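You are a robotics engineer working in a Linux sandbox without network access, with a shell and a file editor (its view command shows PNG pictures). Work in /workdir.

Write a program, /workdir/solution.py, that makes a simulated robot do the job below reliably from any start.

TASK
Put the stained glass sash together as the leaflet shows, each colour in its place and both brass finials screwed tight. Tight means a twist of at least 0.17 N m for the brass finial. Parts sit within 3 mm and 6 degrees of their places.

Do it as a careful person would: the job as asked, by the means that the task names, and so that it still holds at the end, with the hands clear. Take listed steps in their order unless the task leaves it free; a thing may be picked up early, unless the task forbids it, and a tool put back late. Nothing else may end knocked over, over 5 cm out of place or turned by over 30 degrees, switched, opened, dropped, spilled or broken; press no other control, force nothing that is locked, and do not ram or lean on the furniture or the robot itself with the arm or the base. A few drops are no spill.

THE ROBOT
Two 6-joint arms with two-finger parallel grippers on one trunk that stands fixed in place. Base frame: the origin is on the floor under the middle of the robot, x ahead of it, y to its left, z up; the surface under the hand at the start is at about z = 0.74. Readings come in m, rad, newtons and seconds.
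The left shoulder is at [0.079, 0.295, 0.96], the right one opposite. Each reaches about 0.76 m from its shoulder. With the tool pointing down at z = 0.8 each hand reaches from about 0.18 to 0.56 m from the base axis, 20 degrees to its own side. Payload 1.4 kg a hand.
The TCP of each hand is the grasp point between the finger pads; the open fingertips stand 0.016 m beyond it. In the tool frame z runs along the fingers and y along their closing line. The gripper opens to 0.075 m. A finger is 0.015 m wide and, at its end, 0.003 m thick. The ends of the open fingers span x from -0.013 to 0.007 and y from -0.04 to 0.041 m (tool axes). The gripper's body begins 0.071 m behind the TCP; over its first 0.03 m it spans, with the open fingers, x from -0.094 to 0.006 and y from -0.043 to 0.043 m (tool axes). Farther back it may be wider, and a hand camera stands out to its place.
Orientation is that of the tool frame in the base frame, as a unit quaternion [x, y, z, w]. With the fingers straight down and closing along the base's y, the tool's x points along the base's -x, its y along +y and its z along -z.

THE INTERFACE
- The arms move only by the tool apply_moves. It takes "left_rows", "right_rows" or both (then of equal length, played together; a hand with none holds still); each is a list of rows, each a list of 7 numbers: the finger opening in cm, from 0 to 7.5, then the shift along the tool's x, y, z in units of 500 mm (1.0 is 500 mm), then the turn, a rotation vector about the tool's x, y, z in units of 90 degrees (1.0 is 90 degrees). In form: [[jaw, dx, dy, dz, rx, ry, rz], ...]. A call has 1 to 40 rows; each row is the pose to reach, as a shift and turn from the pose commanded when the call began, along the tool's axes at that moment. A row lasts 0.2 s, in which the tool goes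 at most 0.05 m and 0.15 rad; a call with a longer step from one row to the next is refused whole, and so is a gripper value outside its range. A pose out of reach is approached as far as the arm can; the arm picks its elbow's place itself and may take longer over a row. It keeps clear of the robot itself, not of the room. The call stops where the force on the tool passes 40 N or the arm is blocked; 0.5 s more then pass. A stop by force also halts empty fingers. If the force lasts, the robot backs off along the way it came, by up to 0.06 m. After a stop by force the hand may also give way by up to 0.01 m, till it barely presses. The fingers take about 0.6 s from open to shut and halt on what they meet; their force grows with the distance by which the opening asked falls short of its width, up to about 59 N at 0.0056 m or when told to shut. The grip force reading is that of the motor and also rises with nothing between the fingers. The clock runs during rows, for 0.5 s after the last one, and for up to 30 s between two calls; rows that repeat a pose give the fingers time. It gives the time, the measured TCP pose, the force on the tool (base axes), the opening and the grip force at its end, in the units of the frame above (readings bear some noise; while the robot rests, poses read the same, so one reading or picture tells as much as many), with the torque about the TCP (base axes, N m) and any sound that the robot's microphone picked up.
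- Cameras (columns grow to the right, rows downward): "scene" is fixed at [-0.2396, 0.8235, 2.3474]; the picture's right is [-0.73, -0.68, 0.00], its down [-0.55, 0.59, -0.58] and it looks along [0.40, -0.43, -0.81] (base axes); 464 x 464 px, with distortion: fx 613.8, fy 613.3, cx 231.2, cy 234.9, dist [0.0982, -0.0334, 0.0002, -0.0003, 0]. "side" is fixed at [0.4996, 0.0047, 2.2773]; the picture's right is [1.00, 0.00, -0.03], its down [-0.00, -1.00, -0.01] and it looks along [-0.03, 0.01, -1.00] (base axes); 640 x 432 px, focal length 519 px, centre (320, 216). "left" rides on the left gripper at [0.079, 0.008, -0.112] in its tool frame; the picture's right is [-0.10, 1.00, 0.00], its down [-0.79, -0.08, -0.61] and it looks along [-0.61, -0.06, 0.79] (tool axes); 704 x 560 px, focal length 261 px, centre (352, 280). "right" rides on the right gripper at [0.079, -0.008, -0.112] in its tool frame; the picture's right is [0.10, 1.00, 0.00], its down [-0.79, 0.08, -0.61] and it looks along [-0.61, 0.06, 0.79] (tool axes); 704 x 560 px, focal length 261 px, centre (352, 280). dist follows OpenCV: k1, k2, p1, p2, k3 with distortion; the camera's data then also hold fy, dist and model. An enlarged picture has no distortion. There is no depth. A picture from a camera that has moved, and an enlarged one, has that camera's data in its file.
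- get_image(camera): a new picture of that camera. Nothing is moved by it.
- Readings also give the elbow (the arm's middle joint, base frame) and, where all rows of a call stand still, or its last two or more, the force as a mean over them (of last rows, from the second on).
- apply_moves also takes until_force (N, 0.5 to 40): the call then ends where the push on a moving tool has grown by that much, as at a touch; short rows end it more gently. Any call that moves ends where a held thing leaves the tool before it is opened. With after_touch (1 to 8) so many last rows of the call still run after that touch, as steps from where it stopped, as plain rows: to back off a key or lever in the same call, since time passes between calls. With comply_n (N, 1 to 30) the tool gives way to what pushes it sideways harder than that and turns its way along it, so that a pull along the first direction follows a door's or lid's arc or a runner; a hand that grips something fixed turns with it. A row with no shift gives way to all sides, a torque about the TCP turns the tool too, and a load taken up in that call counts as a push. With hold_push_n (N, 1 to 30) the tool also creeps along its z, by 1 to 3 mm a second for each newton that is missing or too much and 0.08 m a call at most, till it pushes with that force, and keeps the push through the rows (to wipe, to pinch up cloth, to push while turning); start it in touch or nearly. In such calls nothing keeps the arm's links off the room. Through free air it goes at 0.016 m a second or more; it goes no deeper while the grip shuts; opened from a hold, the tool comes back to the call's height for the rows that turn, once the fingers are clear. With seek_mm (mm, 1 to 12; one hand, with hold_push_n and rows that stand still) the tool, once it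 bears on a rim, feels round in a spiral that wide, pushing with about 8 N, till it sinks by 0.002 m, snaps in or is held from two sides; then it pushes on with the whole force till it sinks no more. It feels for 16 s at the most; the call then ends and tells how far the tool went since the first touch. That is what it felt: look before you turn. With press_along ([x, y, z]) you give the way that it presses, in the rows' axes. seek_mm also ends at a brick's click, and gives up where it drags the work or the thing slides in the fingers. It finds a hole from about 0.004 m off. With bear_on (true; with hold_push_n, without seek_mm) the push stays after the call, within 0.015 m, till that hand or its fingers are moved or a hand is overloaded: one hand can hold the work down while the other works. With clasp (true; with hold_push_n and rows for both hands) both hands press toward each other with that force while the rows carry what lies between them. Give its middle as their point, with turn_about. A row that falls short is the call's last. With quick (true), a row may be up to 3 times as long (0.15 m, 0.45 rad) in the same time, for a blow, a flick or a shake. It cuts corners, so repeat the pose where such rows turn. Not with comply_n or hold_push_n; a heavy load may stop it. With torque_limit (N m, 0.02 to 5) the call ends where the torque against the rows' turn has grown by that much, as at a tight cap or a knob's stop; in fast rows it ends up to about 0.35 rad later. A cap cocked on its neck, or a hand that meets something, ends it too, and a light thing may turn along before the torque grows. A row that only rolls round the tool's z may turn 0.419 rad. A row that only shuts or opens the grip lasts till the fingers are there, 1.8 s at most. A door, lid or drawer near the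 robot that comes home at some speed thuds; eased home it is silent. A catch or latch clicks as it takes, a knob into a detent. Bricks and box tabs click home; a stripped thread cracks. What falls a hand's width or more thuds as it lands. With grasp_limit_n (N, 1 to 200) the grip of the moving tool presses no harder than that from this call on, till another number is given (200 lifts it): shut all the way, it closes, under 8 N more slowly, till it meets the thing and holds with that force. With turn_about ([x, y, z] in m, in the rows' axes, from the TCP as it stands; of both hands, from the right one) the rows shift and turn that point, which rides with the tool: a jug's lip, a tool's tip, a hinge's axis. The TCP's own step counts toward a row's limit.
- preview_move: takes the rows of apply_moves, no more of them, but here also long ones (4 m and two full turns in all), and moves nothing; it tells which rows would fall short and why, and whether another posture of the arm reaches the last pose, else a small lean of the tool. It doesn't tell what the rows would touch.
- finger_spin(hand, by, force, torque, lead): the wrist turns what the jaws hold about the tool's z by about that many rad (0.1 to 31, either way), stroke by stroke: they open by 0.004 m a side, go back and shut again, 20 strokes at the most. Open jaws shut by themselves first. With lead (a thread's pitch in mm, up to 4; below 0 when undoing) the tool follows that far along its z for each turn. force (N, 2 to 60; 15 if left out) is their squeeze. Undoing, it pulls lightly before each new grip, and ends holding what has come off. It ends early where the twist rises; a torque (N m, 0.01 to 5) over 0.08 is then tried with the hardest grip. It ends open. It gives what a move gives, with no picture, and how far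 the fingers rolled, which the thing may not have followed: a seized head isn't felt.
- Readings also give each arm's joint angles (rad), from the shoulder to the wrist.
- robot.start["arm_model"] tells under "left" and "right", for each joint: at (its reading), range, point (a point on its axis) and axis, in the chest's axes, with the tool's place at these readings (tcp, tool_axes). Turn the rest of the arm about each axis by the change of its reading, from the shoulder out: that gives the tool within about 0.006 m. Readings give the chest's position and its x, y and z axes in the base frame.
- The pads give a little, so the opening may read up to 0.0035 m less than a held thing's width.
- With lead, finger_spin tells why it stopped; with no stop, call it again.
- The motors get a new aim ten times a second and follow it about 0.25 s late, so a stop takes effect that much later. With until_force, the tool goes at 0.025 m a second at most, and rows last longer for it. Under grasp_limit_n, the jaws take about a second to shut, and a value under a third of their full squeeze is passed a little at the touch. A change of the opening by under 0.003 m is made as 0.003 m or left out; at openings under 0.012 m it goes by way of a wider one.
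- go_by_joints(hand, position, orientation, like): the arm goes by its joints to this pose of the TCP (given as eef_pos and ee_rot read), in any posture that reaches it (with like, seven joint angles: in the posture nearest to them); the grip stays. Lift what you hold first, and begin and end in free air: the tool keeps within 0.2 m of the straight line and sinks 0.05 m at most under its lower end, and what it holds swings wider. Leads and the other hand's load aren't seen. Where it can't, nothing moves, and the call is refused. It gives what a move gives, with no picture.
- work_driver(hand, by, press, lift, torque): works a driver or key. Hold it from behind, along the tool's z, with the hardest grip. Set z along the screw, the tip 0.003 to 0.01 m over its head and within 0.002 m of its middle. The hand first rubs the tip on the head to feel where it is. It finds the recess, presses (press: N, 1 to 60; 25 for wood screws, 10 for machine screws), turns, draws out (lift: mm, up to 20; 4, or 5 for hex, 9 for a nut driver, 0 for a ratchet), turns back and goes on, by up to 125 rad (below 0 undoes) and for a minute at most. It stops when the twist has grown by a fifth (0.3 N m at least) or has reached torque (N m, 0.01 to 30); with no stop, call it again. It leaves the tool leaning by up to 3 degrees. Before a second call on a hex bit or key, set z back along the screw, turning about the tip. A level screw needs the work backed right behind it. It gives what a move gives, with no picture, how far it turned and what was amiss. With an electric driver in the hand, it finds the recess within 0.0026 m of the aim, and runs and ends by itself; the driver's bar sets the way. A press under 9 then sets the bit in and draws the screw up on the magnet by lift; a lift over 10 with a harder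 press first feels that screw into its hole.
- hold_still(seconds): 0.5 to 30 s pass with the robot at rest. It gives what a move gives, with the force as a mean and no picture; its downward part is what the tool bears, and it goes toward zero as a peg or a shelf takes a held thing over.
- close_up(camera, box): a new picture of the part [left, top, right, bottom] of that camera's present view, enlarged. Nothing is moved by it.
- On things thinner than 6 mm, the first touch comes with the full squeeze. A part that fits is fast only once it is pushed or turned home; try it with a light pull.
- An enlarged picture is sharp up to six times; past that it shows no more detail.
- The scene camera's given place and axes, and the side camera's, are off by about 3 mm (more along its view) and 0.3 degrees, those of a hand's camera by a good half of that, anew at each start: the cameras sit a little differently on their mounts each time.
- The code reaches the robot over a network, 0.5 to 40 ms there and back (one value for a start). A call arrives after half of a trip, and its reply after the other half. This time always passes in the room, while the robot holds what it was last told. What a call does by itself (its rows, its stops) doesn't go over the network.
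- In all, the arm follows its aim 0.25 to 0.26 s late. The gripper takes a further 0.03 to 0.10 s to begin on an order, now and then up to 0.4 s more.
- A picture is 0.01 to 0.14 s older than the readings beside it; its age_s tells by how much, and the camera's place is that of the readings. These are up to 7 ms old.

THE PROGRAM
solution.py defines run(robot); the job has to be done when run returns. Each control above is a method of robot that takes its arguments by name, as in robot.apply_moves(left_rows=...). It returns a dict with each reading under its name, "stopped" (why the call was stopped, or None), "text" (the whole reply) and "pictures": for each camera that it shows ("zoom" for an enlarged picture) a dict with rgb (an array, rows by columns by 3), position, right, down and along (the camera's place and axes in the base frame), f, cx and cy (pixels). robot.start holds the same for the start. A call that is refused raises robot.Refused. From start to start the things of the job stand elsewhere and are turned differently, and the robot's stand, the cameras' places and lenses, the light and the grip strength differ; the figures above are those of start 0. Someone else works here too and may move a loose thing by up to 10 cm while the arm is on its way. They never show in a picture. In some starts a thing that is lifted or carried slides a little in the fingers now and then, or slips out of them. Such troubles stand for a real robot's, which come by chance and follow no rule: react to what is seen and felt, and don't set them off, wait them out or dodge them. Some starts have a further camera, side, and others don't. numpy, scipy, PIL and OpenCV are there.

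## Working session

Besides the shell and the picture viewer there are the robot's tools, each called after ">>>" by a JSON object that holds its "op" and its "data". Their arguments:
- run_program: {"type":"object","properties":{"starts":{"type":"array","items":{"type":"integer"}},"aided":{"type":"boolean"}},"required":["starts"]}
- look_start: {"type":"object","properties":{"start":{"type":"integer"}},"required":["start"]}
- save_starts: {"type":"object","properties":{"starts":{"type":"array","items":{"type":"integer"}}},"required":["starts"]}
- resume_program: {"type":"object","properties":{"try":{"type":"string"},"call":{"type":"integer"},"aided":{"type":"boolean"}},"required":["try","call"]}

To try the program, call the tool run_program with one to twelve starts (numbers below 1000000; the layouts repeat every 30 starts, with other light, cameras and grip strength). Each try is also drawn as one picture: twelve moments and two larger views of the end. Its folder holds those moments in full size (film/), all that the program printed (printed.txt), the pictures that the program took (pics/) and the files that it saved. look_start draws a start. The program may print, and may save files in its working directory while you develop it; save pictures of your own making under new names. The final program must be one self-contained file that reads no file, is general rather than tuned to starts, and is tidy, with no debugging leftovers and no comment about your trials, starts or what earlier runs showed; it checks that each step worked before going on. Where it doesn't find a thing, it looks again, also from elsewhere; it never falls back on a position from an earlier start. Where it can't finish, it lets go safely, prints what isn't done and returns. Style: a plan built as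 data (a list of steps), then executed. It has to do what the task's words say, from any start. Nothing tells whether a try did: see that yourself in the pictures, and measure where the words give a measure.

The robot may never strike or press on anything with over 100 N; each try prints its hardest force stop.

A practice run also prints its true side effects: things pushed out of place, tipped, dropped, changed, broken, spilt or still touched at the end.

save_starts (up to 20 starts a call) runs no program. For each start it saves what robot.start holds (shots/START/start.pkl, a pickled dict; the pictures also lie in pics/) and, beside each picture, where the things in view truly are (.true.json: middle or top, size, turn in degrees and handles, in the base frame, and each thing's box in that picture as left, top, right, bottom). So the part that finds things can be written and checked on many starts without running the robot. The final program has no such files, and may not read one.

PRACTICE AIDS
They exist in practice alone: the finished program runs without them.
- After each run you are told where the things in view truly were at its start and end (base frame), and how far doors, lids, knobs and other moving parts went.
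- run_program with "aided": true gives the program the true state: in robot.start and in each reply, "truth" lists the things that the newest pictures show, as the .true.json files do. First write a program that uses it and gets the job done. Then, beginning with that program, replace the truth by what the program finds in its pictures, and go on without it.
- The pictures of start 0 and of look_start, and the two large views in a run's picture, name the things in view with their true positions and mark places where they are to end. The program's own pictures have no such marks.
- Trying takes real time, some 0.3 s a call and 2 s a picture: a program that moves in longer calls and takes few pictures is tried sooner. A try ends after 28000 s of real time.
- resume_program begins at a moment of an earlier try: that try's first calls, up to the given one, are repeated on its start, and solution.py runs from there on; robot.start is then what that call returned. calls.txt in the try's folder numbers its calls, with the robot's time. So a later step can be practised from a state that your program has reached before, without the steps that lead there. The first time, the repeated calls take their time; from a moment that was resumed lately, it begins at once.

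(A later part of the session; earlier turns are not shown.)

```bash
cd /workdir; cat src/h_hands.py src/j_survey.py
```

```text
# ---------------------------------------------------------------------------------------------------------------------
# Looking and moving about.

REST = np.array([-0.6, -0.1, 1.3, 1.45, np.pi / 2, 0])
TRAVEL_PACE = 0.042


class Lost(Trouble):
    def __init__(self, body):
        super().__init__(f"the {body} isn't where it was")
        self.body = body


def corners(*bodies):
    return np.vstack([apply(body.pose(), body.shape.box) for body in bodies])


def unsettle(body, mm):
    """Allows that a body has shifted by about so many mm: between the fingers, with its holder, or on the table."""
    if isinstance(body.carrier, Arm):
        body.loosen(doubt([mm, 0.1 * mm, mm], [0.2 * mm, 1.2 * mm, 0.2 * mm]), inverse(body.relative()))
    elif body.carrier:
        body.loosen(doubt([0.3, 0.2, 0.1], 0.2) * max(1, mm))
        unsettle(body.carrier, mm)
    else:
        body.loosen(table_doubt(body.pose(), mm, min(mm * 0.05 / body.shape.radius, 30)))


class Hands:
    def __init__(self, robot):
        self.robot, self.scene = robot, Scene(robot)
        self.arms = self.scene.arms

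    def picture(self, camera, points=None, border=0.02):
        """A view from a camera, enlarged to the points and a border round them."""
        whole = camera.whole
        corner, size = np.zeros(2), whole.size
        if points is not None:
            pixels, depths = whole.project(points)
            reach = border * whole.f / max(depths.min(), 0.05)
            low, high = np.clip([pixels.min(axis=0) - reach, pixels.max(axis=0) + reach], 0, whole.size)
            size = whole.size * np.clip(np.max((high - low) / whole.size), 1 / 6, 1)
            corner = np.clip((low + high - size) / 2, 0, whole.size - size)
        if size[0] > 0.8 * whole.size[0] and camera.carrier:
            reply, name = self.robot.get_image(camera=camera.kind), camera.kind
        else:
            reply, name = self.robot.close_up(camera=camera.kind, box=np.r_[corner, corner + size].astype(int).tolist()), "zoom"
        return View(reply["pictures"][name], camera)

    def locate(self, bodies, arms, spots=None, leeway=0.7, needed=1.0):
        """Looks at bodies, or at spots of them, and corrects the model. They are expected to have shifted by a leeway (mm);
        failing that, farther, or the cameras aren't quite where they seem, or what is held has slid down in the fingers.
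        The first body has to be seen; the others may lie out of sight."""
        scene, first = self.scene, bodies[0]
        views = [self.picture(arm.camera, spot) for arm in arms for spot in spots or [corners(*bodies)]]
        slips = np.arange(6 * MM, min(0.045, 0.6 * first.shape.radius), 6 * MM) if isinstance(first.carrier, Arm) else []
        before, tried = scene.save(), []
        for mm, astray, slip in [(leeway, [], 0), (4, [], 0), (leeway, arms, 0), (11, [], 0), *[(4, [], slip) for slip in slips]]:
            if slip:
                first.local = shift(slip * unit(first.carrier.pose()[2, :3] * [-1, 0, -1])) @ first.local
            for body in bodies:
                unsettle(body, mm)
            for arm in astray:
                arm.mistrust()
            supports = fit(scene, views, scene.bodies)
            shares = [certainty(supports, body) if body in supports or body is first else 2.1 for body in bodies]
            merit = np.mean(shares) + 2 * np.mean(list(supports.values()) or [0]) - 0.1 * min(len(tried), 3) - 0.2 * bool(astray)
            tried.append((merit - 9 * (min(shares) < needed), shares, scene.save()))
            scene.restore(before)
            if min(shares) > 2 and np.median(list(supports.values())) > SEEN_WELL:
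                break
        _, shares, after = max(tried, key=lambda result: result[0])
        if min(shares) < needed:
            raise Lost(bodies[np.argmin(shares)])
        scene.restore(after)

    def travel(self, arm, goal, alone=False):
        """Goes to a posture through free air; the other arm makes way if it has to."""
        other = arm.other
        if np.isnan(goal).any():
            raise Trouble(f"the {arm} can't reach that far")
        if np.abs(goal - arm.q).max() < 0.02:
            return
        if arm.astray:
            arm.resume()
        way = np.linspace(arm.q, goal, 8)[1:]
        if not alone and arm_gaps(arm, way, other.balls()).min() < ARMS_APART + 0.045 and not self.scene.held(other):
            try:
                self.travel(other, REST, alone=True)
            except NoWay:
                self.travel(arm, REST, alone=True)
                self.travel(other, REST, alone=True)
        arm.follow(find_path(self.scene, arm, goal), TRAVEL_PACE)

    def withdraw(self, arm, way):
        """Backs an open hand off in a straight line till nothing is between its fingers."""
        tools = shift(np.arange(0.02, 0.15, 0.01)[:, None] * way) @ arm.pose()
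        q = arm.solve(tools, margin=0.4)
        reached = ~np.isnan(q).any(axis=1)
        if reached.any():
            clear = hand_gaps(arm, q[reached], 0, self.scene.poses()) > 0.015
            arm.glide(tools[reached][clear.argmax() if clear.any() else -1])

    def watch(self, arm, points, busy=(), along=None, distances=(0.25, 0.3, 0.35, 0.42)):
        """Brings a hand's camera to where it sees the points, best along a line, clear of the other arm's busy postures."""
        scene, other, target = self.scene, arm.other, points.mean(axis=0)
        heading, dip, distance, roll, aside = grid(np.arange(0, 360, 15) * DEG, np.array([15, 30, 45, 60, 80]) * DEG, distances,
                                                   (-0.9, -0.45, 0, 0.45, 0.9), (0, 15 * DEG)).T
        eyes = shift(target) @ turn(Z, heading) @ turn(Y, np.pi / 2 + dip) @ shift(-distance[:, None] * Z)
        q = arm.solve(eyes @ turn(Z, roll) @ turn(Y, aside) @ shift(-arm.camera.local[:3, 3]), margin=1.5)
        q = np.vstack([q[~np.isnan(q).any(axis=1)], arm.q])
        cameras = arm.links(q)[:, 6] @ arm.camera.local
        sights = apply(inverse(cameras), [target])[:, 0]
        costs = 3 * np.linalg.norm(sights, axis=1) + 0.15 * np.linalg.norm(q - arm.q, axis=1) + 0.2 * np.any(q != arm.q, axis=1)
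        costs[(unit(sights) @ unit(np.array([0, -0.45, 1])) < 0.93) | (sights[:, 2] < 0.8 * min(distances) - 0.03)] = np.inf
        if along is not None:
            costs += 2 * (1 - (unit(target - cameras[:, :3, 3]) @ along) ** 2)
        hiding, standing, barred = other.balls(), scene.poses(), 0
        balls = np.vstack([hiding, *[other.balls(posture) for posture in busy if not np.isnan(posture).any()]])
        for k in np.argsort(costs)[:np.isfinite(costs).sum()]:
            eye = cameras[k, :3, 3]
            if (np.mean(ball_hits(eye, points - eye, hiding) > 1) > 0.7 and arm_gaps(arm, q[k][None], balls)[0] > ARMS_APART + 0.005
                    and hand_gaps(arm, q[k][None], arm.width, standing)[0] > 0.02):
                with contextlib.suppress(NoWay):
                    self.travel(arm, q[k], alone=True)
                    return [arm]
                barred += 1
                if barred > 2:
                    break
        return []


# ---------------------------------------------------------------------------------------------------------------------
# Finding the things on the table.

THINGS = ["frame", "rack", "rack", "block", "head rail"] + 3 * ["cross bar"] + 2 * ["finial"]
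LOOKOUTS = np.array([[0.1, -0.3, 1.7, 1.5, np.pi / 2, 0], [0.6, 0, 1.45, 1.5, np.pi / 2, 0], [-0.1, 0.45, 1, 1.5, np.pi / 2, -0.5],
                     [-0.75, 0.3, 1.1, 1.5, np.pi / 2, -0.9], [0.9, 0.4, 1.05, 1.5, np.pi / 2, -0.5],
                     [-0.3, 0.5, 0.95, 1.5, np.pi / 2, 0.6], [0.3, 0.5, 0.95, 1.5, np.pi / 2, 0.4],
                     [-0.35, 0.05, 1.35, 1.5, np.pi / 2, -0.2]])
LIKELY, PROVEN = 0.35, 0.38


class Surveyor(Hands):
    def __init__(self, robot):
        super().__init__(robot)
        self.groups, self.missing, self.marks, self.random = [], [], [], np.random.default_rng(0)
        for kind in THINGS:
            base = Body(self.scene.filter, kind, None, np.eye(4), doubt(0, 0))
            self.groups.append([base] + [Body(self.scene.filter, name, base, local, doubt([1, 0.4, 0.2], [1.2, 0.4, 1]))
                                         for name, local in CONTENTS.get(kind, [])])
        self.blank, self.lookouts = self.scene.save(), LOOKOUTS

    def lose(self, body):
        """Takes a body out of the scene, with all that it carries, to be searched for."""
        group = [body] + [other for other in self.scene.bodies if other.carrier is body]
        self.scene.bodies = [other for other in self.scene.bodies if other not in group]
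        self.missing.append(group)

    def in_sight(self, view, points):
        """Whether most of these points lie in a view, with nothing known before them."""
        rays = points - view.camera.pose()[:3, 3]
        return np.mean(view.shows(*view.project(points)) & (self.scene.cast(view.camera, rays)[0] > 0.9)) > 0.75

    def overview(self, arm):
        """A whole view from a hand's camera, fitted to the known bodies, and the materials of its pixels; None if it doesn't fit."""
        view, before = self.picture(arm.camera), self.scene.save()
        if arm.camera.table_colour is None:
            arm.camera.table_colour = table_colour(view)
        supports = fit(self.scene, [view], self.scene.bodies)
        if supports and np.median(list(supports.values())) < PROVEN:
            self.scene.restore(before)
            return view, None
        labels = materials_in(view)
        self.marks.append(at_points(view, labels, SPOTS, UNKNOWN))
        trusted = np.array(self.marks[min(2, len(self.marks) // 3):])
        self.scene.table = ConvexHull(largest_patch((trusted == TABLE).any(axis=0))[:, :2]).equations
        return view, labels

    def prove(self, template, view, T, fallen):
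        """Looks closely at a likely pose, and adds the group to the scene, lying as fits best, if its edges are there."""
        def tried(guess, sigma):
            base.put(None, guess, sigma)
            for pane in group[1:] if kind == "rack" else []:
                pane.kind = glass_of(close, labels, pane.pose())
            scene.bodies += group
            supports = fit(scene, [view, close], group, within=min(0.012, template.radius / 12))
            result = min(supports.get(base, 0), np.mean([supports.get(body, 0) for body in group])), scene.save()
            scene.restore(before)
            return result

        scene, group, base, kind, before = self.scene, template.group, template.group[0], template.group[0].kind, self.scene.save()
        if not self.in_sight(view, apply(T, np.vstack([points for _, points in template.inner]))):
            return False
        close = self.picture(view.camera, apply(T, template.corners))
        labels, rests = materials_in(close), RESTS[kind] if fallen and kind in RESTS else [template.rest]
        if template.radius < 0.05:
            guesses = [at_rest(kind, Template(group, rest).refined(scene, close, labels, T) @ rest) for rest in rests]
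        else:
            guesses = [at_rest(kind, T @ turn(Z, yaw) @ template.rest) for yaw in (0, np.pi)[:1 + (kind == "upright")]]
        results = [tried(guess, table_doubt(guess, 60, 12)) for guess in guesses]
        if fallen and kind in RESTS and max(share for share, _ in results) < PROVEN + 0.1:
            results += [tried(T, doubt(8, 6)) for guess in guesses for T in leaning(kind, guess, view.camera.pose()[:3, 3])]
        share, after = max(results, key=lambda result: result[0])
        if share > PROVEN:
            scene.restore(after)
        return share > PROVEN

    def look_for_missing(self, arm, fallen):
        """Searches a hand's view for what is missing; what has fallen may lie in any way."""
        view, labels = self.overview(arm)
        absent = set()
        for group in list(self.missing) if labels is not None else []:
            kind = group[0].kind
            for rest in RESTS.get(kind, [np.eye(4)])[:None if fallen else 1] if kind not in absent else []:
                template = Template(group, rest)
                found = template.search(self.scene, view, labels) if template.radius > 0.05 or self.scene.bodies else []
                if any(score > LIKELY and self.prove(template, view, T, fallen) for score, T in found):
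                    self.missing.remove(group)
                    break
            else:
                absent.add(kind)

    def look_round(self, least, fallen):
        """Looks from one place after another till nothing is missing."""
        for number, (posture, arm) in enumerate(itertools.product(self.lookouts, self.arms)):
            if number >= least and not self.missing:
                return
            self.travel(arm, posture)
            self.look_for_missing(arm, fallen)
        if self.missing:
            self.lookouts = LOOKOUTS + self.random.uniform(-1, 1, LOOKOUTS.shape) * [0.2, 0.05, 0.1, 0, 0.15, 0.5]
            raise Trouble("not found: " + ", ".join(group[0].kind for group in self.missing))

    def survey(self):
        """Finds the table, the things on it and the leaflet's stand, which hides a patch of the table."""
        self.scene.restore(self.blank)
        self.missing, self.marks, self.scene.table = list(self.groups), [], None
        self.look_round(8, False)
        marks = np.array(self.marks[2:])
        patch = largest_patch((marks == PAPER).any(axis=0) & (marks != TABLE).all(axis=0) & (self.scene.inside_table(SPOTS) > 0))
        if len(patch) > 50:
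            hull = ConvexHull(patch[:, :2])
            front = np.argmin(np.ptp(patch[hull.simplices, 1], axis=1) * hull.equations[:, 0])
            yaw = np.arctan2(hull.equations[front, 0], -hull.equations[front, 1])
            T = shift(patch[hull.simplices[front, 0]]) @ turn(Z, yaw)
            x, y, _ = apply(inverse(T), patch).T
            self.scene.add("leaflet", None, T @ shift((x[y < 0.04].min() + x[y < 0.04].max()) / 2 * X), doubt(0, 0))
```

```bash
cd /workdir; cat src/i_plan.py
```

```text
# ---------------------------------------------------------------------------------------------------------------------
# The steps of the leaflet. A part's seat lies at x along the frame and z above the table. The other numbers are heights
# over the seat: at 'entry' the part first meets the frame, at 'inside' it can't catch on anything any more, and from
# 'fall' on it may be let go, where the wedge-shaped fingers can't follow it down between the uprights. All in mm.
# A finial's seat is the start of its thread.

Step = namedtuple("Step", "kind x z entry inside fall")
RAIL_SURFACE, THREAD = STILE_TOP + 20, 5.8
STEPS = [
    *[Step("upright", x, 9, 17, 9, 0) for x in (-MORTISE_X, MORTISE_X)],
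    *[Step(colour + " pane", x, 26, 137, 129, 48) for colour, x in (("blue", BAY_X), ("red", 0), ("blue", -BAY_X))],
    *[Step("cross bar", x, 86.7, 76.3, 68, 30) for x in (-BAY_X, 0, BAY_X)],
    *[Step(colour + " pane", x, 97.4, 65.6, 58, 0) for colour, x in (("yellow", BAY_X), ("green", 0), ("yellow", -BAY_X))],
    Step("head rail", 0, STILE_TOP, 32, 3.5, 0),
    *[Step("finial", x, RAIL_SURFACE + THREAD, 6.2, 2.7, 0) for x in (-STUD_X, STUD_X)],
]
SHELVING = Step("any part", 0, 0, 16, 7, 0)


def seat_of(step, height=0.0):
    return shift([step.x * MM, 0, step.z * MM + height])


def twists_of(kind):
    """The turns about the upright axis that leave a part as it is."""
    return turn(Z, np.arange(0, 360, 15 if kind == "finial" else 180) * DEG)


# ---------------------------------------------------------------------------------------------------------------------
# Planning, on tables of poses: which hand takes a part and how, and what has to be moved first to bring it in reach.

Carry = namedtuple("Carry", "body arm grasp goal cost holder", defaults=[None])
Placed = namedtuple("Placed", "shape name")
LEAST_GAPS = np.array([2.5, 2.5, 1, -0.5]) * MM
LEVEL_LOADS, FIXTURES = ("frame", "rack"), ("rack", "block", "leaflet")
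ON_ITS_SIDE = shift(38 * MM * Z) @ turn(Z, [0, 0, np.pi, np.pi]) @ turn(Y, 2 * [np.pi / 2, -np.pi / 2]) @ shift(-32 * MM * Z)
SHELVES = {"upright": "block", **{name + " pane": "rack" for name in GLASS}}


def on_its_side(part, T):
    return SHELVES.get(part.kind) == "rack" and abs(T[2, 0]) > 0.9


def ways_to_raise(part, T):
    """The grasps for a fallen part and its stances in a slot. A pane can be pinched off the table only by its long edges,
    and so comes to stand on a short one; from there it can be turned by a corner."""
    if part.kind == "upright":
        return GRASPS["lying upright"], twists_of(part.kind)
    return (GRASPS["pane's corner"], twists_of(part.kind)) if on_its_side(part, T) else (GRASPS["lying pane"], ON_ITS_SIDE)


def slides(body, grasp):
    """Whether a load is slid over the table, as the grasp couldn't hold it level."""
    return body.kind in LEVEL_LOADS and grasp.widths < 0.025


def arrives(move, site):
    return np.allclose(move.goal[:3, 3], site[:3, 3])


def ways_to_lay(kind, T):
    """The rests in which a part may be set down. A cross bar on its side can be turned far enough to fall flat."""
    rest = rest_of(kind, T)
    if kind == "cross bar" and abs(rest[2, 2]) < 0.5:
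        return [turn(X, 15 * DEG * rest[2, 1]), rest]
    return [rest]


def lift_of(body):
    return 0.024 if isinstance(body.carrier, Body) else 0.008


def riders(standing, body):
    """A body and what it carries, as far as the plan hasn't taken that off."""
    return [b for b, T in standing.items() if b is body or isinstance(b, Body) and b.rides_on(body)
            and np.allclose(inverse(standing[body]) @ T, inverse(body.pose()) @ b.pose(), atol=0.01)]


def moved(standing, body, T):
    """The poses after a body has been put at T, along with what it carries."""
    return {**standing, **{b: T @ inverse(standing[body]) @ standing[b] for b in riders(standing, body)}}


def without(standing, *bodies):
    gone = [b for body in bodies for b in riders(standing, body)]
    return {b: T for b, T in standing.items() if b not in gone}


def swept(body, start, goal):
    """The room that a body needs to slide from one pose to another."""
    return {Placed(body.shape, (body, k)): T for k, T in enumerate(between(start, goal, 5))}


def elbow_room(body, T):
    """The room that a hand needs round a small part."""
    return {Placed(SHAPES["rack"], (body, k)): shift([*T[:2, 3], TABLE_Z]) @ turn(Z, k * np.pi / 2) for k in (0, 1)}


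def is_near(body, standing, others, distance):
    return gaps(apply(standing[body], body.shape.skin)[None], 0, others)[0] < distance


def built_before(step):
    """The frame and the parts that are in it when a step begins, in the frame's axes."""
    return {Placed(SHAPES["frame"], None): np.eye(4), **{Placed(SHAPES[s.kind], s): seat_of(s) for s in STEPS[:STEPS.index(step)]}}


def lowest_heights(step, grasps, opening):
    """For each grasp (in the seat's axes), how near to the seat the hand can bring the part; infinite if not near enough."""
    heights = np.r_[np.arange(0, step.fall + 1, 2), np.linspace(step.fall + 8, step.entry + 20, 3)] * MM
    built, hand = built_before(step), hand_balls(opening)
    free = np.ones(len(grasps), bool)
    lowest = np.full(len(grasps), np.inf)
    for height in heights[::-1]:
        free[free] = gaps(apply(seat_of(step, height) @ grasps[free], hand[:, :3]), hand[:, 3], built) > 1.5 * MM
        lowest[free & (height <= step.fall * MM)] = height
    return lowest


def stroke_angles(arm, seat):
    """The longest clockwise run of angles, 200 degrees at the most, at which a hand can hold a finial on its stud."""
    angles = np.arange(360, -360, -5) * DEG
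    q = arm.solve(seat @ shift([[-THREAD * MM * Z], [0.03 * Z]]) @ turn(Z, angles) @ FINIAL_GRASP)
    able = np.flatnonzero(np.isfinite(posture_costs(q)).all(axis=0))
    run = max(np.split(able, np.flatnonzero(np.diff(able) > 1) + 1), key=len)
    spare = max(0, len(run) - 41) // 2
    return angles[run[spare:len(run) - spare]]


class Planner:
    """Its variety is raised after a failure, so that other ways get their turn; its least gap is lowered where it finds no way."""

    def __init__(self, scene, frame):
        self.scene, self.frame, self.falls, self.seats, self.site = scene, frame, {}, {}, np.eye(4)
        self.random, self.variety, self.least_gap = np.random.default_rng(0), 0.0, LEAST_GAPS[0]

    def reach_costs(self, arm, T, grasps, standing, lift, costs, enough):
        """Adds to each grasp's cost that of taking or leaving a body at T, and of lifting it from there. The cheapest grasps are
        checked till enough of them are found free; the cost of all others is infinite."""
        tools, checked = T @ grasps.poses, np.full(len(costs), np.inf)
        able = np.flatnonzero(np.isfinite(costs) & (tools[:, 2, 2] < -0.3))
        out = way_out(tools[able])
        q = arm.solve(shift(np.array([0 * out, 0.02 * out, 0.045 * out, 0 * out + lift * Z])) @ tools[able])
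        costs = costs[able] + posture_costs(q).max(axis=0)
        order = np.argsort(costs)[:np.isfinite(costs).sum()]
        for k in np.split(order, range(enough, len(order), 30)):
            for postures in (q[:1], q[1:]):
                if len(k):
                    openings = np.tile(grasps.openings[able[k]], len(postures))
                    gap = hand_gaps(arm, postures[:, k].reshape(-1, 6), openings, standing, 2 * MM).reshape(-1, len(k)).min(axis=0)
                    costs[k] += 150 * np.maximum(0, 6 * MM - gap)
                    k = k[gap > self.least_gap]
            checked[able[k]] = costs[k]
            if np.isfinite(checked).sum() >= enough:
                break
        return checked

    def taking_costs(self, arm, body, grasps, standing, costs, enough):
        costs = costs + self.random.uniform(0, self.variety, len(costs))
        return self.reach_costs(arm, standing[body], grasps, standing, lift_of(body), costs, enough)

    def seat_costs(self, arm, step, site):
        """The cost of each twist and grasp of the part for setting it into the frame at that site."""
        grasps = GRASPS[step.kind]
        poses, square = twists_of(step.kind)[:, None] @ grasps.poses, ~grasps.rough
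        if step not in self.falls:
            self.falls[step] = np.full(poses.shape[:2], np.inf)
            falls = lowest_heights(step, poses[:, square].reshape(-1, 4, 4), grasps.widths[square].max() + 4 * MM)
            self.falls[step][:, square] = falls.reshape(len(poses), -1)
        if not np.array_equal(site, self.site):
            self.site, self.seats = site, {}
        if (arm, step) not in self.seats:
            liking = {"head rail": 15 * np.abs(grasps.points[:, 0]), "upright": 8 * grasps.points[:, 2], "finial": grasps.poses[:, 2, 2] + 1}
            costs = grasps.costs + liking.get(step.kind, 0) + 80 * self.falls[step]
            able = np.isfinite(costs)
            heights = np.array([self.falls[step][able], np.full(able.sum(), (step.entry + 22) * MM)])
            q = arm.solve(site @ shift(heights[..., None] * Z) @ seat_of(step) @ poses[able], margin=1.3)
            costs[able] += posture_costs(q).max(axis=0) + 0.1 * np.nan_to_num(np.abs(q[0, :, 4] - np.pi / 2))
            self.seats[arm, step] = costs
        return self.seats[arm, step]

    def fitting(self, step, part, standing):
        """The best way to take a part and set it into the frame, or None."""
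        site, grasps, twists, ways = standing[self.frame], GRASPS[part.kind], twists_of(part.kind), []
        for arm in self.scene.arms:
            costs = self.seat_costs(arm, step, site)
            least = costs.min(axis=0)
            costs = costs + self.taking_costs(arm, part, grasps, standing, least, 4) - np.where(np.isfinite(least), least, 0)
            twist, k = np.unravel_index(np.argsort(costs, axis=None)[:min(16, np.isfinite(costs).sum())], costs.shape)
            if len(k):
                q = arm.solve(site @ seat_of(step, step.entry * MM) @ twists[twist] @ grasps.poses[k], margin=0)
                free = hand_gaps(arm, q, grasps.widths[k], without(standing, part)) > 0
                ways += [Carry(part, arm, chosen(grasps, j), seat_of(step) @ twists[i], costs[i, j], self.frame)
                         for i, j in zip(twist[free], k[free])]
        return min(ways, key=lambda way: way.cost, default=None)

    def level_path(self, arm, body, grasp, standing, goal):
        """Poses along which a heavy body can be carried level to the goal, or None."""
        start, others = standing[body], without(standing, body)
        load, step, share = load_points(self.scene, body), as_twist(inverse(start) @ goal), np.linspace(0, 1, 25)
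        leads = (1, 2, 0.5) if abs(step[5]) > 0.3 else (1,)
        for height, lead in itertools.product((0.001,) if slides(body, grasp) else (0.008, 0.045, 0.07, 0.1), leads):
            poses = shift(height * Z) @ start @ shift(np.outer(share, step[:3])) @ turn(Z, share ** lead * step[5])
            q = arm.solve(poses @ grasp.poses)
            if np.isnan(q).any() or np.abs(np.diff(q, axis=0)).max() > 0.5:
                continue
            room = np.minimum(gaps(apply(poses, load), 0, others), hand_gaps(arm, q, grasp.widths, others, 0.02))
            if np.all(room > np.minimum(0.012, np.minimum(room[0] + 0.03 * share, room[-1] + 0.03 * share[::-1]) - 3 * MM)):
                return poses
        return None

    def carrying(self, body, standing, goals, worth=lambda goal: 0, grasps=None, enough=1):
        """The best way to carry a body to one of the first few goals that will do; worth(goal) is the cost of leaving it there."""
        grasps, takes, found = grasps or GRASPS[body.kind], [], []
        for arm in self.scene.arms:
            costs = self.taking_costs(arm, body, grasps, standing, grasps.costs, 40)
            able = np.flatnonzero(np.isfinite(costs))
            if len(able) and len(goals):
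                q = arm.solve(goals[:, None] @ grasps.poses[able[::1 + len(able) * len(goals) // 8000]])
                takes.append((arm, costs, np.isfinite(posture_costs(q)).any(axis=1)))
        for k in np.flatnonzero(np.any([reach for _, _, reach in takes] or [[False]], axis=0))[:50]:
            after, ways = moved(standing, body, goals[k]), []
            for arm, costs, reach in takes:
                total = self.reach_costs(arm, goals[k], grasps, after, 0.02, costs, 6) if reach[k] else []
                ways += [Carry(body, arm, chosen(grasps, j), goals[k], total[j]) for j in np.flatnonzero(np.isfinite(total))]
            further = worth(goals[k]) if ways else np.inf
            for way in sorted(ways, key=lambda way: way.cost)[:8] if np.isfinite(further) else []:
                if body.kind not in LEVEL_LOADS or self.level_path(way.arm, body, way.grasp, standing, way.goal) is not None:
                    found.append(way._replace(cost=way.cost + further))
                    break
            if len(found) >= enough:
                break
        return min(found, key=lambda way: way.cost, default=None)

    def free_places(self, body, rest, worlds):
        """Poses on the table that keep clear of everything in each of these worlds; the handier ones first."""
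        spots = grid(np.arange(0.24, 0.62, 0.02), np.arange(-0.56, 0.57, 0.02), [TABLE_Z])
        goals = (shift(spots) @ turn(Z, self.random.uniform(0, 2 * np.pi, (4, len(spots))))).reshape(-1, 4, 4) @ rest
        points = apply(goals, body.shape.skin[::1 + len(body.shape.skin) // 30])
        goals[:, 2, 3] += TABLE_Z - points[..., 2].min(axis=1)
        points[..., 2] = TABLE_Z + 4 * MM
        room = np.min([gaps(points, 0.02, without(world, body)) + 0.02 for world in worlds], axis=0)
        reach = np.min([np.abs(np.linalg.norm(goals[:, :2, 3] - arm_base(hand)[:2], axis=1) - 0.37) for hand in SIDE], axis=0)
        costs = 4 * reach - 20 * room + np.abs(goals[:, 1, 3]) + self.random.uniform(0, 0.4, len(goals))
        usable = np.flatnonzero((room > 0.022) & (self.scene.inside_table(points).min(axis=1) > 0.03))
        return goals[usable[np.argsort(costs[usable])]]

    def errand(self, step, part, now, later, reserved):
        """A move, to be made now, that brings a part nearer to being fitted when the table looks as it will later."""
        def fitted_from(goal):
            way = self.fitting(step, part, {**later, part: goal})
            return way.cost if way else np.inf

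        def taken_from(goal):
            return min(self.taking_costs(arm, part, grasps, {**now, part: goal}, square_costs, 2).min() for arm in fitters)

        grasps = GRASPS[part.kind]
        square_costs = np.where(grasps.rough, np.inf, grasps.costs)
        fitters = [arm for arm in self.scene.arms if np.isfinite(self.seat_costs(arm, step, later[self.frame])).any()]
        for worlds, worth in (([now, {**later, **reserved}], fitted_from), ([now], taken_from)):
            for rest in ways_to_lay(part.kind, now[part]):
                goals = self.free_places(part, rest, worlds)
                near = [np.linalg.norm(goals[:, :2, 3] - arm_base(arm.hand)[:2], axis=1) < 0.53 for arm in fitters]
                move = self.carrying(part, now, goals[np.any(near, axis=0)], lambda goal: worth(at_rest(part.kind, goal)), enough=3)
                if move:
                    return move
        return None

    def shelving(self, step, part, standing):
        """The best way to stand a fallen part in a free slot from which it can be fitted, or first turned; or None."""
        (grasps, stances), ways = ways_to_raise(part, standing[part]), []
        slots = [(holder, slot) for holder in self.scene.all(SHELVES[part.kind]) for _, slot in CONTENTS[holder.kind]
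                 if gaps(apply(standing[holder] @ slot, [[0, 0, 0.03]])[None], 0, without(standing, part))[0] > 0]
        for arm in self.scene.arms:
            costs = self.taking_costs(arm, part, grasps, standing, grasps.costs, 60)
            for (holder, slot), stance in itertools.product(slots, stances) if np.isfinite(costs).any() else []:
                after = {**standing, part: standing[holder] @ slot @ stance}
                total = self.reach_costs(arm, after[part], grasps, after, 0.04, costs, 1)
                if np.isfinite(total).any():
                    ways.append((Carry(part, arm, chosen(grasps, total.argmin()), slot @ stance, total.min(), holder), after))
        return next((way for way, after in sorted(ways, key=lambda pair: pair[0].cost)
                     if self.fitting(step, part, after) or on_its_side(part, after[part]) and self.shelving(step, part, after)), None)

    def raising(self, step, part, now):
        """A move for a pane or an upright that has fallen: it is stood in a slot, or first laid where that can be done."""
        def shelved_from(goal):
            way = self.shelving(step, part, {**now, part: goal})
            return way.cost if way else np.inf

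        goals = self.free_places(part, rest_of(part.kind, now[part]), [now])
        return self.shelving(step, part, now) or self.carrying(part, now, goals, shelved_from, ways_to_raise(part, goals[0])[0])

    def station(self, rack, jobs, standing):
        """The nearest place for a rack from which its panes can be fitted with ease, or else the first few of them."""
        nearer, aside, yaw = grid(np.arange(0, 0.22, 0.01), np.arange(-0.09, 0.091, 0.015), (-0.25, 0, 0.25)).T
        order = np.argsort(np.hypot(nearer, 1.3 * aside) + 0.1 * np.abs(yaw))
        goals = (shift(np.column_stack([-nearer, aside, 0 * yaw])) @ standing[rack] @ turn(Z, yaw))[order]
        points, start, others = apply(goals, rack.shape.skin[::4]), apply(standing[rack], rack.shape.skin[::4]), without(standing, rack)
        on_the_way = np.min([gaps(start + share * (points - start), 0, others) for share in (0.25, 0.5, 0.75)], axis=0)
        goals = goals[(gaps(points, 0, others) > 0.015) & (on_the_way > 0.012) & (self.scene.inside_table(points).min(axis=1) > 0.02)]
        easy = []
        for step, pane in jobs:
            able = {arm: np.isfinite(self.seat_costs(arm, step, standing[self.frame])).any(axis=0) for arm in self.scene.arms}
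            easy.append(np.any([(posture_costs(arm.solve(goals[:, None] @ pane.relative() @ GRASPS[pane.kind].poses[k][::1 + k.sum() // 20]))
                                 < 0.1).any(axis=1) for arm, k in able.items()], axis=0))
        for count in range(len(jobs), 0, -1):
            for goal in goals[np.all(easy[:count], axis=0)][:60:2]:
                if all(self.fitting(step, pane, moved(standing, rack, goal)) for step, pane in jobs[:count]):
                    return goal
        return None

    def sliding(self, rack, standing, goals):
        """A way to slide a rack to one of the goals; where its cleats are out of reach, to draw it nearer by the top of a pane."""
        hooks, T = GRASPS["hooked pane"], standing[rack]
        hooks = chosen(hooks, gaps(apply(T, hooks.points)[:, None], 0, standing) < 0)
        nearer = T @ shift(np.outer((0.07, 0.055, 0.04), -np.sign(T[0, 1]) * Y))
        nearer = nearer[gaps(apply(nearer, rack.shape.skin), 0, without(standing, rack)) > 0.01]
        far = goals[0, 0, 3] < T[0, 3] - 0.04
        return self.carrying(rack, standing, goals) or far and self.carrying(rack, standing, nearer, grasps=hooks)

    def jobs(self, steps, standing):
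        """Gives each step its part: of a kind, the farther left a part stands, the farther left its seat."""
        parts = {}
        for kind in {step.kind for step in steps}:
            loose = sorted((body for body in self.scene.all(kind) if body.carrier is not self.frame), key=lambda b: standing[b][1, 3])
            parts.update(zip(sorted((step for step in steps if step.kind == kind), key=lambda step: step.x), loose))
        return [(step, parts[step]) for step in steps]

    def heavy_move(self, body, goal, now):
        """A way to bring a rack or the frame to its goal, or part of the way where no one grasp will do."""
        def clear(goals):
            return goals[gaps(apply(goals, body.shape.skin), 0, without(now, body)) > 8 * MM]

        if not len(clear(goal[None])):
            return None
        if body is not self.frame:
            return self.sliding(body, now, goal[None])
        goals = goal @ twists_of("frame")[:1 + (len(riders(now, body)) == 1)]
        way = min(map(as_twist, inverse(now[body]) @ goals), key=lambda twist: abs(twist[5]))
        stages = now[body] @ [as_pose(way * np.repeat(shares, 3)) for shares in grid((0.7, 0.5, 0.3), (0.5, 0, 1))]
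        return self.carrying(body, now, goals, enough=2) or np.linalg.norm(way[:3]) > 0.15 and self.carrying(body, now, clear(stages))

    def empty_blocks(self, standing):
        return [block for block in self.scene.all("block") if len(riders(standing, block)) == 1]

    def targets(self, site, jobs, now):
        """Where the frame and the racks have to go, as far as they aren't there, and the room to be kept free for that."""
        targets, reserved, bare = {}, {}, without(now, *[part for _, part in jobs if not part.carrier])
        if not np.allclose(site, now[self.frame]):
            targets[self.frame] = reserved[Placed(self.frame.shape, (self.frame, None))] = site
            way = self.heavy_move(self.frame, site, bare)
            if way and (slides(self.frame, way.grasp) or not arrives(way, site)):
                reserved.update(swept(self.frame, now[self.frame], way.goal))
        bare = moved(bare, self.frame, site)
        for rack in self.scene.all("rack"):
            panes = [(step, pane) for step, pane in jobs if pane.carrier is rack and not on_its_side(pane, now[pane])]
            if all(self.fitting(step, pane, without(bare, *self.scene.all("block"))) for step, pane in panes):
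                continue
            goal = self.station(rack, panes, bare)
            if self.empty_blocks(now) and (goal is None or not self.heavy_move(rack, goal, bare)):
                goal = self.station(rack, panes, without(bare, *self.empty_blocks(now)))
            if goal is not None:
                targets[rack] = goal
                reserved.update(swept(rack, now[rack], goal))
        return targets, reserved

    def next_move(self, site, jobs, now, targets, reserved, given_up):
        """The light things are moved first, while the middle of the table is free. One that can't be is given up
        till its neighbours have made room."""
        later = now
        for body, goal in targets.items():
            later = moved(later, body, goal)
        for block in self.empty_blocks(now):
            if is_near(block, now, reserved, 0.012):
                return self.carrying(block, now, self.free_places(block, np.eye(4), [now, {**later, **reserved}]))
        for step, part in jobs:
            loose = part not in given_up and (not part.carrier or on_its_side(part, now[part]))
            if loose and (is_near(part, now, reserved, 0.014) or not self.fitting(step, part, later)):
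                move = self.raising(step, part, now) if part.kind in SHELVES else self.errand(step, part, now, later, reserved)
                if not move:
                    given_up.add(part)
                    reserved.update(elbow_room(part, now[part]))
                return move or self.next_move(site, jobs, now, targets, reserved, given_up)
            later = {**later, part: site @ seat_of(step)}
        return next(filter(None, (self.heavy_move(body, goal, now) for body, goal in reversed(targets.items()))), None)

    def preparation(self, site, jobs, now):
        """The moves that make room and bring the parts in reach and the frame to the site, and the table after them."""
        (targets, reserved), moves, given_up = self.targets(site, jobs, now), [], set()
        while len(moves) < 16 and (move := self.next_move(site, jobs, now, targets, reserved, given_up)):
            moves.append(move)
            goal = now[move.holder] @ move.goal if move.holder else at_rest(move.body.kind, move.goal)
            now = moved(now, move.body, site if arrives(move, site) and move.body is self.frame else goal)
            if move.body is self.frame and not arrives(move, site):
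                targets, reserved = self.targets(site, jobs, now)
            elif move.body.kind != "rack" or not move.grasp.rough:
                targets.pop(move.body, None)
                reserved = {key: T for key, T in reserved.items() if key.name[0] is not move.body}
            given_up = {part for _, part in jobs if sum(other.body is part for other in moves) > 2}
        return moves, now

    def rehearse(self, site, jobs, now):
        """The moves to be made now for a site, and how many steps stay in doubt even if more is moved when their turn comes."""
        (moves, now), doubtful = self.preparation(site, jobs, now), 0
        if not np.allclose(site, now[self.frame]):
            return moves, len(jobs)
        for number, (step, part) in enumerate(jobs):
            if not self.fitting(step, part, now):
                now = self.preparation(site, jobs[number:], now)[1] if number else now
                doubtful += 0.01 if self.fitting(step, part, now) else 1
            now = {**now, part: site @ seat_of(step)}
        return moves, doubtful

    def sites(self, standing):
        """Places for the frame, the most promising first."""
        x, y, yaw = grid(np.arange(0.33, 0.455, 0.01), np.arange(-0.1, 0.101, 0.0125), np.arange(70, 111, 10) * DEG).T
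        sites = shift(np.column_stack([x, y, 0 * x + TABLE_Z])) @ turn(Z, yaw)
        points = apply(sites, self.frame.shape.skin[self.frame.shape.skin[:, 2] < 0.01][::2])
        costs = 12 * np.abs(x - 0.37) + 6 * np.abs(y) + 1.5 * np.abs(yaw - np.pi / 2)
        costs[self.scene.inside_table(points).min(axis=1) < 0.02] = np.inf
        for body, T in without(standing, self.frame).items():
            if body.carrier is None:
                room = gaps(points, 0.02, {body: T}) + 0.02
                costs += np.where(room < 0.012, np.inf, 30 * (0.05 - room)) if body.kind in FIXTURES else 0.4 * (room < 0.012) + 0.3 * (room < 0.035)
        tried = np.zeros((0, 3))
        for k in np.argsort(costs)[:np.isfinite(costs).sum()]:
            if np.all(np.linalg.norm((tried - [x[k], y[k], yaw[k]]) * [1, 1, 0.12], axis=1) > 0.024):
                tried = np.vstack([tried, [x[k], y[k], yaw[k]]])
                yield sites[k]

    def serves(self, site, steps):
        """Whether the seats of these steps are in reach with the frame at that site, and the finials can be turned there."""
        arms = self.scene.arms
        return (all(any(len(stroke_angles(arm, site @ seat_of(step))) > 15 for arm in arms) for step in STEPS[-2:])
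                and all(any(np.isfinite(self.seat_costs(arm, step, site)).any() for arm in arms) for step in steps))

    def best_preparation(self, steps, earlier_site):
        """A site for the frame, and the moves that make things ready for these steps there. The frame stays if it can."""
        now, plans, errors = self.scene.poses(), [], shift([[0, 0, 0], [0.005, 0.005, 0], [0.005, -0.005, 0]])
        sites = itertools.chain((site for site in (now[self.frame], earlier_site) if self.serves(site, steps)),
                                (site for site in self.sites(now) if all(self.serves(T, steps) for T in errors @ site)))
        for site in itertools.islice(sites, 8):
            moves, doubtful = self.rehearse(site, self.jobs(steps, now), now)
            plans.append((doubtful, site, moves))
            if doubtful < 1:
                break
        if not plans:
            raise Trouble("there is no room for the frame")
        return min(plans, key=lambda plan: plan[0])[1:]
```

```bash
cd /workdir; cat src/k_work.py
```

```text
# ---------------------------------------------------------------------------------------------------------------------
# Handling: taking a part, setting it down, setting it into a seat, and screwing a finial down.

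PECKS = np.array([[0, 0], [0, 0], [0.7, 0], [-0.7, 0], [0, 0.6], [0, -0.6], [1.4, 0], [-1.4, 0]]) * MM
EMPTY, STROKE_OPENING = 1.2 * MM, 36 * MM
Stroke = namedtuple("Stroke", "grip pace torque")
RUNNING_STROKE, FIRM_STROKE, PITCH = Stroke(25, 0.04, 0.22), Stroke(45, 0.008, 0.24), 1 * MM


def is_tight(strokes):
    """Judges by the firm strokes, newest first, each as the height before it and whether it reached the torque. A tight finial
    is down and has stopped the hand twice, or has sunk no more while the firm fingers slid round it."""
    heights, stops = zip(*strokes) if strokes else ((), ())
    return (sum(stops[:2]) == 2 or len(heights) > 4 and heights[4] - heights[0] < 0.2 * MM) and heights[0] < 2.5 * MM


def squared(body, local, grasp):
    """The pose that a body takes in the hand when the fingers press it square and into their middle."""
    across = local[1, :3]
    if body.kind == "finial" and abs(across[2]) < 0.8:
        across = unit(across * [1, 1, 0])
    else:
        across = np.sign(across) * (np.abs(across) == np.abs(across).max())
    point, axis = apply(local, [grasp.points])[0], np.cross(local[:3, :3] @ across, Y)
    return shift(point * [1, 0, 1]) @ turn(unit(axis), np.arcsin(np.linalg.norm(axis))) @ shift(-point) @ local


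def backed_off(tool, length):
    return shift(length * way_out(tool)) @ tool


class Fitting:
    """A part on its way to a goal in a holder. Its seat is the middle of its underside there, in the holder's axes."""

    def __init__(self, step, arm, part, holder, goal):
        box = apply(goal, part.shape.box)
        self.step, self.arm, self.part, self.holder, self.goal = step, arm, part, holder, goal
        self.socket, self.length = shift([*box[:, :2].mean(axis=0), box[:, 2].min()]), np.ptp(box[:, 0]) / 2
        self.twist, self.lever = inverse(self.socket) @ goal, max(0.03, self.length)
        self.entry, self.inside = step.entry * MM, step.inside * MM

    def seat(self, height=0.0):
        return self.holder.pose() @ self.socket @ shift(height * Z)

    def tool(self, height, aside=(0, 0)):
        return self.seat(height) @ shift([*aside, 0]) @ self.twist @ inverse(self.part.relative())

    def foot(self):
        return (self.part.relative() @ inverse(self.twist))[:3, 3]

    def height(self):
        return (inverse(self.seat()) @ self.part.pose() @ inverse(self.twist))[2, 3]

    def release(self):
        """The height down to which the hand can follow the part."""
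        grasp, fall = self.twist @ inverse(self.part.relative()), self.step.fall * MM
        return fall and min(lowest_heights(self.step, grasp[None], self.arm.width + 3 * MM)[0], fall)

    def spots(self):
        """The places to look at closely, each as the corners of a box."""
        boxes = [span(0.02, x * MM) for x in (-STUD_X, STUD_X)] if self.step.kind == "head rail" else [span(2 * self.length)]
        return [apply(self.seat(self.entry), grid(xs, span(0.02), (-0.005, 0.02))) for xs in boxes]


class Worker(Surveyor):
    def __init__(self, robot):
        super().__init__(robot)
        self.frame = self.groups[0][0]
        self.planner, self.origins, self.whereabouts = Planner(self.scene, self.frame), {}, {}

    def settle(self, arm, target, point=FINGERTIP, within=0.7 * MM, yaw_weight=0.04):
        """Steers till a point of the tool is over its place."""
        for _ in range(4):
            miss, twist = arm.miss(target, point), as_twist(target @ inverse(arm.pose()))[3:]
            if np.linalg.norm(miss * [1, 1, 0.25]) < within and np.linalg.norm(twist * [0.04, 0.04, yaw_weight]) < within:
                break
            arm.steer(target, point, yaw_weight)

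    def take(self, way):
        """Closes a hand on a body, looking at it on the way."""
        arm, body, grasp = way.arm, way.body, way.grasp
        if min(hand_gaps(arm, arm.q[None], opening, self.scene.poses())[0] for opening in (0, grasp.openings)) < 8 * MM:
            self.travel(arm, REST)
        arm.jaw = arm.width = grasp.openings
        self.travel(arm, arm.solve(backed_off(body.pose() @ grasp.poses, 0.045), margin=0.7))
        for length in (0.016, 0):
            expected = inverse(arm.pose()) @ body.pose() @ grasp.poses
            self.locate([body], [arm], [apply(body.pose(), grasp.points + grid(*[span(min(0.12, 2 * body.shape.radius))] * 3))])
            surprise = as_twist(inverse(arm.pose() @ expected) @ body.pose() @ grasp.poses)
            if np.linalg.norm(surprise * np.repeat([1, 0.05], 3)) > 8 * MM + length / 2:
                raise Trouble(f"the {body} stands a little elsewhere")
            arm.glide(backed_off(body.pose() @ grasp.poses, length))
        self.settle(arm, body.pose() @ grasp.poses, within=1.2 * MM)
        self.origins.setdefault(body, (body.carrier, body.relative()))
        if body.kind == "rack":
            arm.grip(grasp.widths - 2.5 * MM * (not grasp.rough), 12)
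        else:
            arm.grip(0)
        if not -3 * MM < arm.width - grasp.widths < 3 * MM + 8 * MM * grasp.rough or arm.width < EMPTY:
            arm.grip(grasp.openings)
            raise Lost(body)
        self.whereabouts[body] = [(body.carrier, body.relative())]
        local = inverse(arm.pose()) @ body.pose()
        body.put(arm, local if slides(body, grasp) else squared(body, local, grasp), doubt(0.3, 0.3))
        unsettle(body, 4 if grasp.rough else 1.5)
        if not slides(body, grasp):
            arm.burden = [(5, LINKS[5] + apply(body.relative(), [body.shape.centre])[0], MASSES[body.kind.split()[-1]])]

    def extract(self, arm, body):
        """Lifts a held part straight up till it is free, or as far as the arm can."""
        lifts = shift(np.arange(0.01, 0.17, 0.005)[:, None] * Z)
        lifts = lifts[:1 + np.sum(~np.isnan(arm.solve(lifts[1:] @ arm.pose(), margin=0.3)).any(axis=1))]
        free = gaps(apply(lifts @ body.pose(), body.shape.skin), 0, self.scene.poses([body])) > 8 * MM
        arm.trace((lifts @ arm.pose())[:np.r_[free, True].argmax() + 1], 0.008, learn=False)

    def let_go(self, arm, opening):
        arm.burden = []
        arm.follow([arm.q], 0.01, learn=False)
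        arm.grip(opening)

    def set_down(self, arm, tool, opening):
        """Lowers what a hand holds onto the table, lets go, and looks where it has come to rest."""
        body, tool = self.scene.held(arm), shift(-1.5 * MM * Z) @ tool
        arm.glide(tool, 0.006, learn=False)
        arm.steer(tool, FINGERTIP, learn=False)
        T = at_rest(body.kind, body.pose())
        self.let_go(arm, opening)
        body.put(None, T, table_doubt(T, 2, 2))
        self.whereabouts.pop(body)
        self.withdraw(arm, way_out(arm.pose()))
        self.locate([body], [arm], leeway=1)

    def carry(self, way):
        """Takes a body and sets it down on the table."""
        arm, body, grasp = way.arm, way.body, way.grasp
        level = body.kind in LEVEL_LOADS
        path = self.planner.level_path(arm, body, grasp, self.scene.poses(), way.goal) if level else None
        if level and path is None:
            raise Trouble(f"there is no free way for the {body}")
        if arm_gaps(arm, arm.solve(way.goal @ grasp.poses, margin=0)[None], arm.other.balls())[0] < ARMS_APART + 0.08:
            self.travel(arm.other, REST)
        self.take(way)
        tool = way.goal @ (grasp.poses if level or grasp.rough else inverse(body.relative()))
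        if level:
            arm.glide(path[0] @ grasp.poses, 0.006, learn=False)
            arm.trace(path @ grasp.poses, 0.008, learn=False)
        else:
            self.extract(arm, body)
            self.travel(arm, arm.solve(shift(0.02 * Z) @ tool, margin=0.5))
            if not grasp.rough:
                self.locate([body], [arm])
                tool = way.goal @ inverse(body.relative())
        self.set_down(arm, tool, grasp.openings)

    def align(self, fitting, eyes, height):
        """Brings the part over its entry, by eye."""
        arm = fitting.arm
        for _ in range(3):
            self.settle(arm, fitting.tool(height), fitting.foot(), 0.6 * MM, fitting.lever)
            foreseen = fitting.tool(height)
            self.locate([fitting.part, fitting.holder], eyes, fitting.spots(), leeway=0.5)
            if np.linalg.norm(apply(inverse(foreseen) @ fitting.tool(height), [fitting.foot()]) - fitting.foot()) < 1.2 * MM:
                break

    def enter(self, fitting, start, aside, pushes):
        """Lowers the part in short steps till it is inside; where it sticks, pushes and wiggles it. Tells whether it got in."""
        arm, foot, stalls = fitting.arm, fitting.foot(), 0
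        self.settle(arm, fitting.tool(start, aside), foot, 0.4 * MM, fitting.lever)
        while fitting.height() > fitting.inside:
            before = fitting.height()
            caught = before < fitting.entry - 2 * MM
            if stalls < 2:
                arm.steer(fitting.tool(before - (3.5 + 2 * stalls) * MM, aside), foot, fitting.lever, learn=False)
            elif stalls < 4 and pushes or stalls < 6 and caught:
                arm.press(-min(3 * stalls - 2, 7) * Z + caught * (-1) ** stalls * min(stalls, 4) * fitting.seat()[:3, 0], foot)
            else:
                return False
            stalls = 0 if before - fitting.height() > (1 if stalls < 2 else 2.5) * MM else stalls + 1
        return True

    def lower(self, fitting):
        """Lowers the part as far as the hand can follow it. Tells whether it got deep enough to be let go."""
        arm, end = fitting.arm, fitting.release()
        for _ in range(6):
            before = fitting.height()
            if before < end + 1.5 * MM:
                break
            arm.glide(fitting.tool(max(end, before - 0.04)), 0.007, learn=False)
            if before - fitting.height() < 1 * MM:
                arm.press(-6 * Z, fitting.foot())
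                if before - fitting.height() < 2 * MM:
                    break
        return fitting.height() < max(end + 4 * MM, 0.7 * fitting.entry)

    def insert(self, fitting):
        """Brings a held part to its seat, watched by the other hand's camera, and lets it go in there."""
        arm, part, holder = fitting.arm, fitting.part, fitting.holder
        self.travel(arm, arm.solve(fitting.tool(fitting.entry + 0.022), margin=0.5))
        busy = arm.solve(np.array([fitting.tool(fitting.entry), fitting.tool(fitting.release())]), margin=0)
        eyes = [arm] + self.watch(arm.other, np.vstack(fitting.spots()), busy, arm.pose()[:3, 1])
        self.locate([part, holder], eyes, [corners(part, holder)])
        self.align(fitting, eyes, fitting.entry + (15 if fitting.step.fall or fitting.entry > 0.06 else 7) * MM)
        self.whereabouts[part].insert(0, (holder, fitting.goal))
        start = fitting.entry + 3 * MM
        for attempt, aside in enumerate(PECKS):
            if self.enter(fitting, start, aside, attempt > 1) and self.lower(fitting):
                break
            start = min(fitting.entry, fitting.height() + 2 * MM) + 3 * MM
            arm.glide(fitting.tool(start + 2 * MM), 0.005, learn=False)
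            self.locate([part, holder], eyes, fitting.spots(), leeway=1)
        else:
            raise Trouble(f"the {part} doesn't go in")
        self.let_go(arm, arm.width + 13 * MM)
        part.put(*self.whereabouts.pop(part)[0], doubt([0.5, 0.5, 3], 0.7))
        self.withdraw(arm, Z)
        self.locate([part], [arm] + self.watch(arm.other, corners(part), along=arm.pose()[:3, 1]), leeway=1.5)

    def transfer(self, way, step):
        """Takes a part and sets it into a holder."""
        self.take(way)
        self.extract(way.arm, way.body)
        self.insert(Fitting(step, way.arm, way.body, way.holder, way.goal))

    def twist(self, arm, tools, grip, pace, torque):
        """Grips a finial, turns it through these poses and lets go. Tells whether the torque was reached on the way."""
        self.settle(arm, tools[0], within=1 * MM)
        arm.grip(0, grip)
        if abs(arm.width - 24 * MM) > 3 * MM:
            raise Trouble("the fingers didn't close on the finial")
        try:
            arm.trace(shift(-1 * MM * Z) @ tools[1:], pace, learn=False, torque_limit=torque)
        except Stopped:
            pass
        reason = arm.reply["stopped"] or ""
        arm.grip(STROKE_OPENING)
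        return "torque grew" in reason

    def screw(self, step, finial):
        """Runs a finial down its stud in strokes; just over the head rail, goes on with slow, firm ones till it is tight."""
        arm, angles = max(((arm, stroke_angles(arm, self.frame.pose() @ seat_of(step))) for arm in self.arms), key=lambda pair: len(pair[1]))
        if len(angles) < 10:
            raise Trouble("no hand reaches the finial")
        fitting = Fitting(step, arm, finial, self.frame, seat_of(step, -THREAD * MM))
        turns = turn(Z, angles) @ FINIAL_GRASP
        arm.jaw = arm.width = STROKE_OPENING
        self.travel(arm, arm.solve(fitting.seat(0.035) @ turns[0], margin=0.5))
        eyes = [arm] + self.watch(arm.other, fitting.spots()[0], arm.solve(fitting.seat() @ turns[::6], margin=0), arm.pose()[:3, 0])
        self.locate([finial, self.frame], eyes, fitting.spots(), leeway=1.5)
        arm.glide(fitting.seat(fitting.height()) @ turns[0])
        stopped, firm_strokes = False, []
        for _ in range(1200 // len(angles)):
            height = fitting.height()
            free_run = np.sum(angles[0] - angles < 2 * np.pi * (height - 0.5 * MM) / PITCH)
            firm = stopped or free_run < 10
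            tools = fitting.seat(height) @ turns[:12 if firm else free_run]
            stopped = self.twist(arm, tools, *(FIRM_STROKE if firm else RUNNING_STROKE))
            firm_strokes = [(height, stopped), *firm_strokes] if firm else []
            if is_tight(firm_strokes):
                return self.withdraw(arm, Z)
            reached = np.argmax(np.trace(inverse(arm.pose()) @ tools, axis1=1, axis2=2))
            arm.trace(tools[reached::-1], 0.09, quick=True)
            finial.loosen(doubt([0, 0, 1], 0))
            self.locate([finial, self.frame], eyes, fitting.spots(), leeway=1)
        raise Trouble("the finial doesn't get tight")
```

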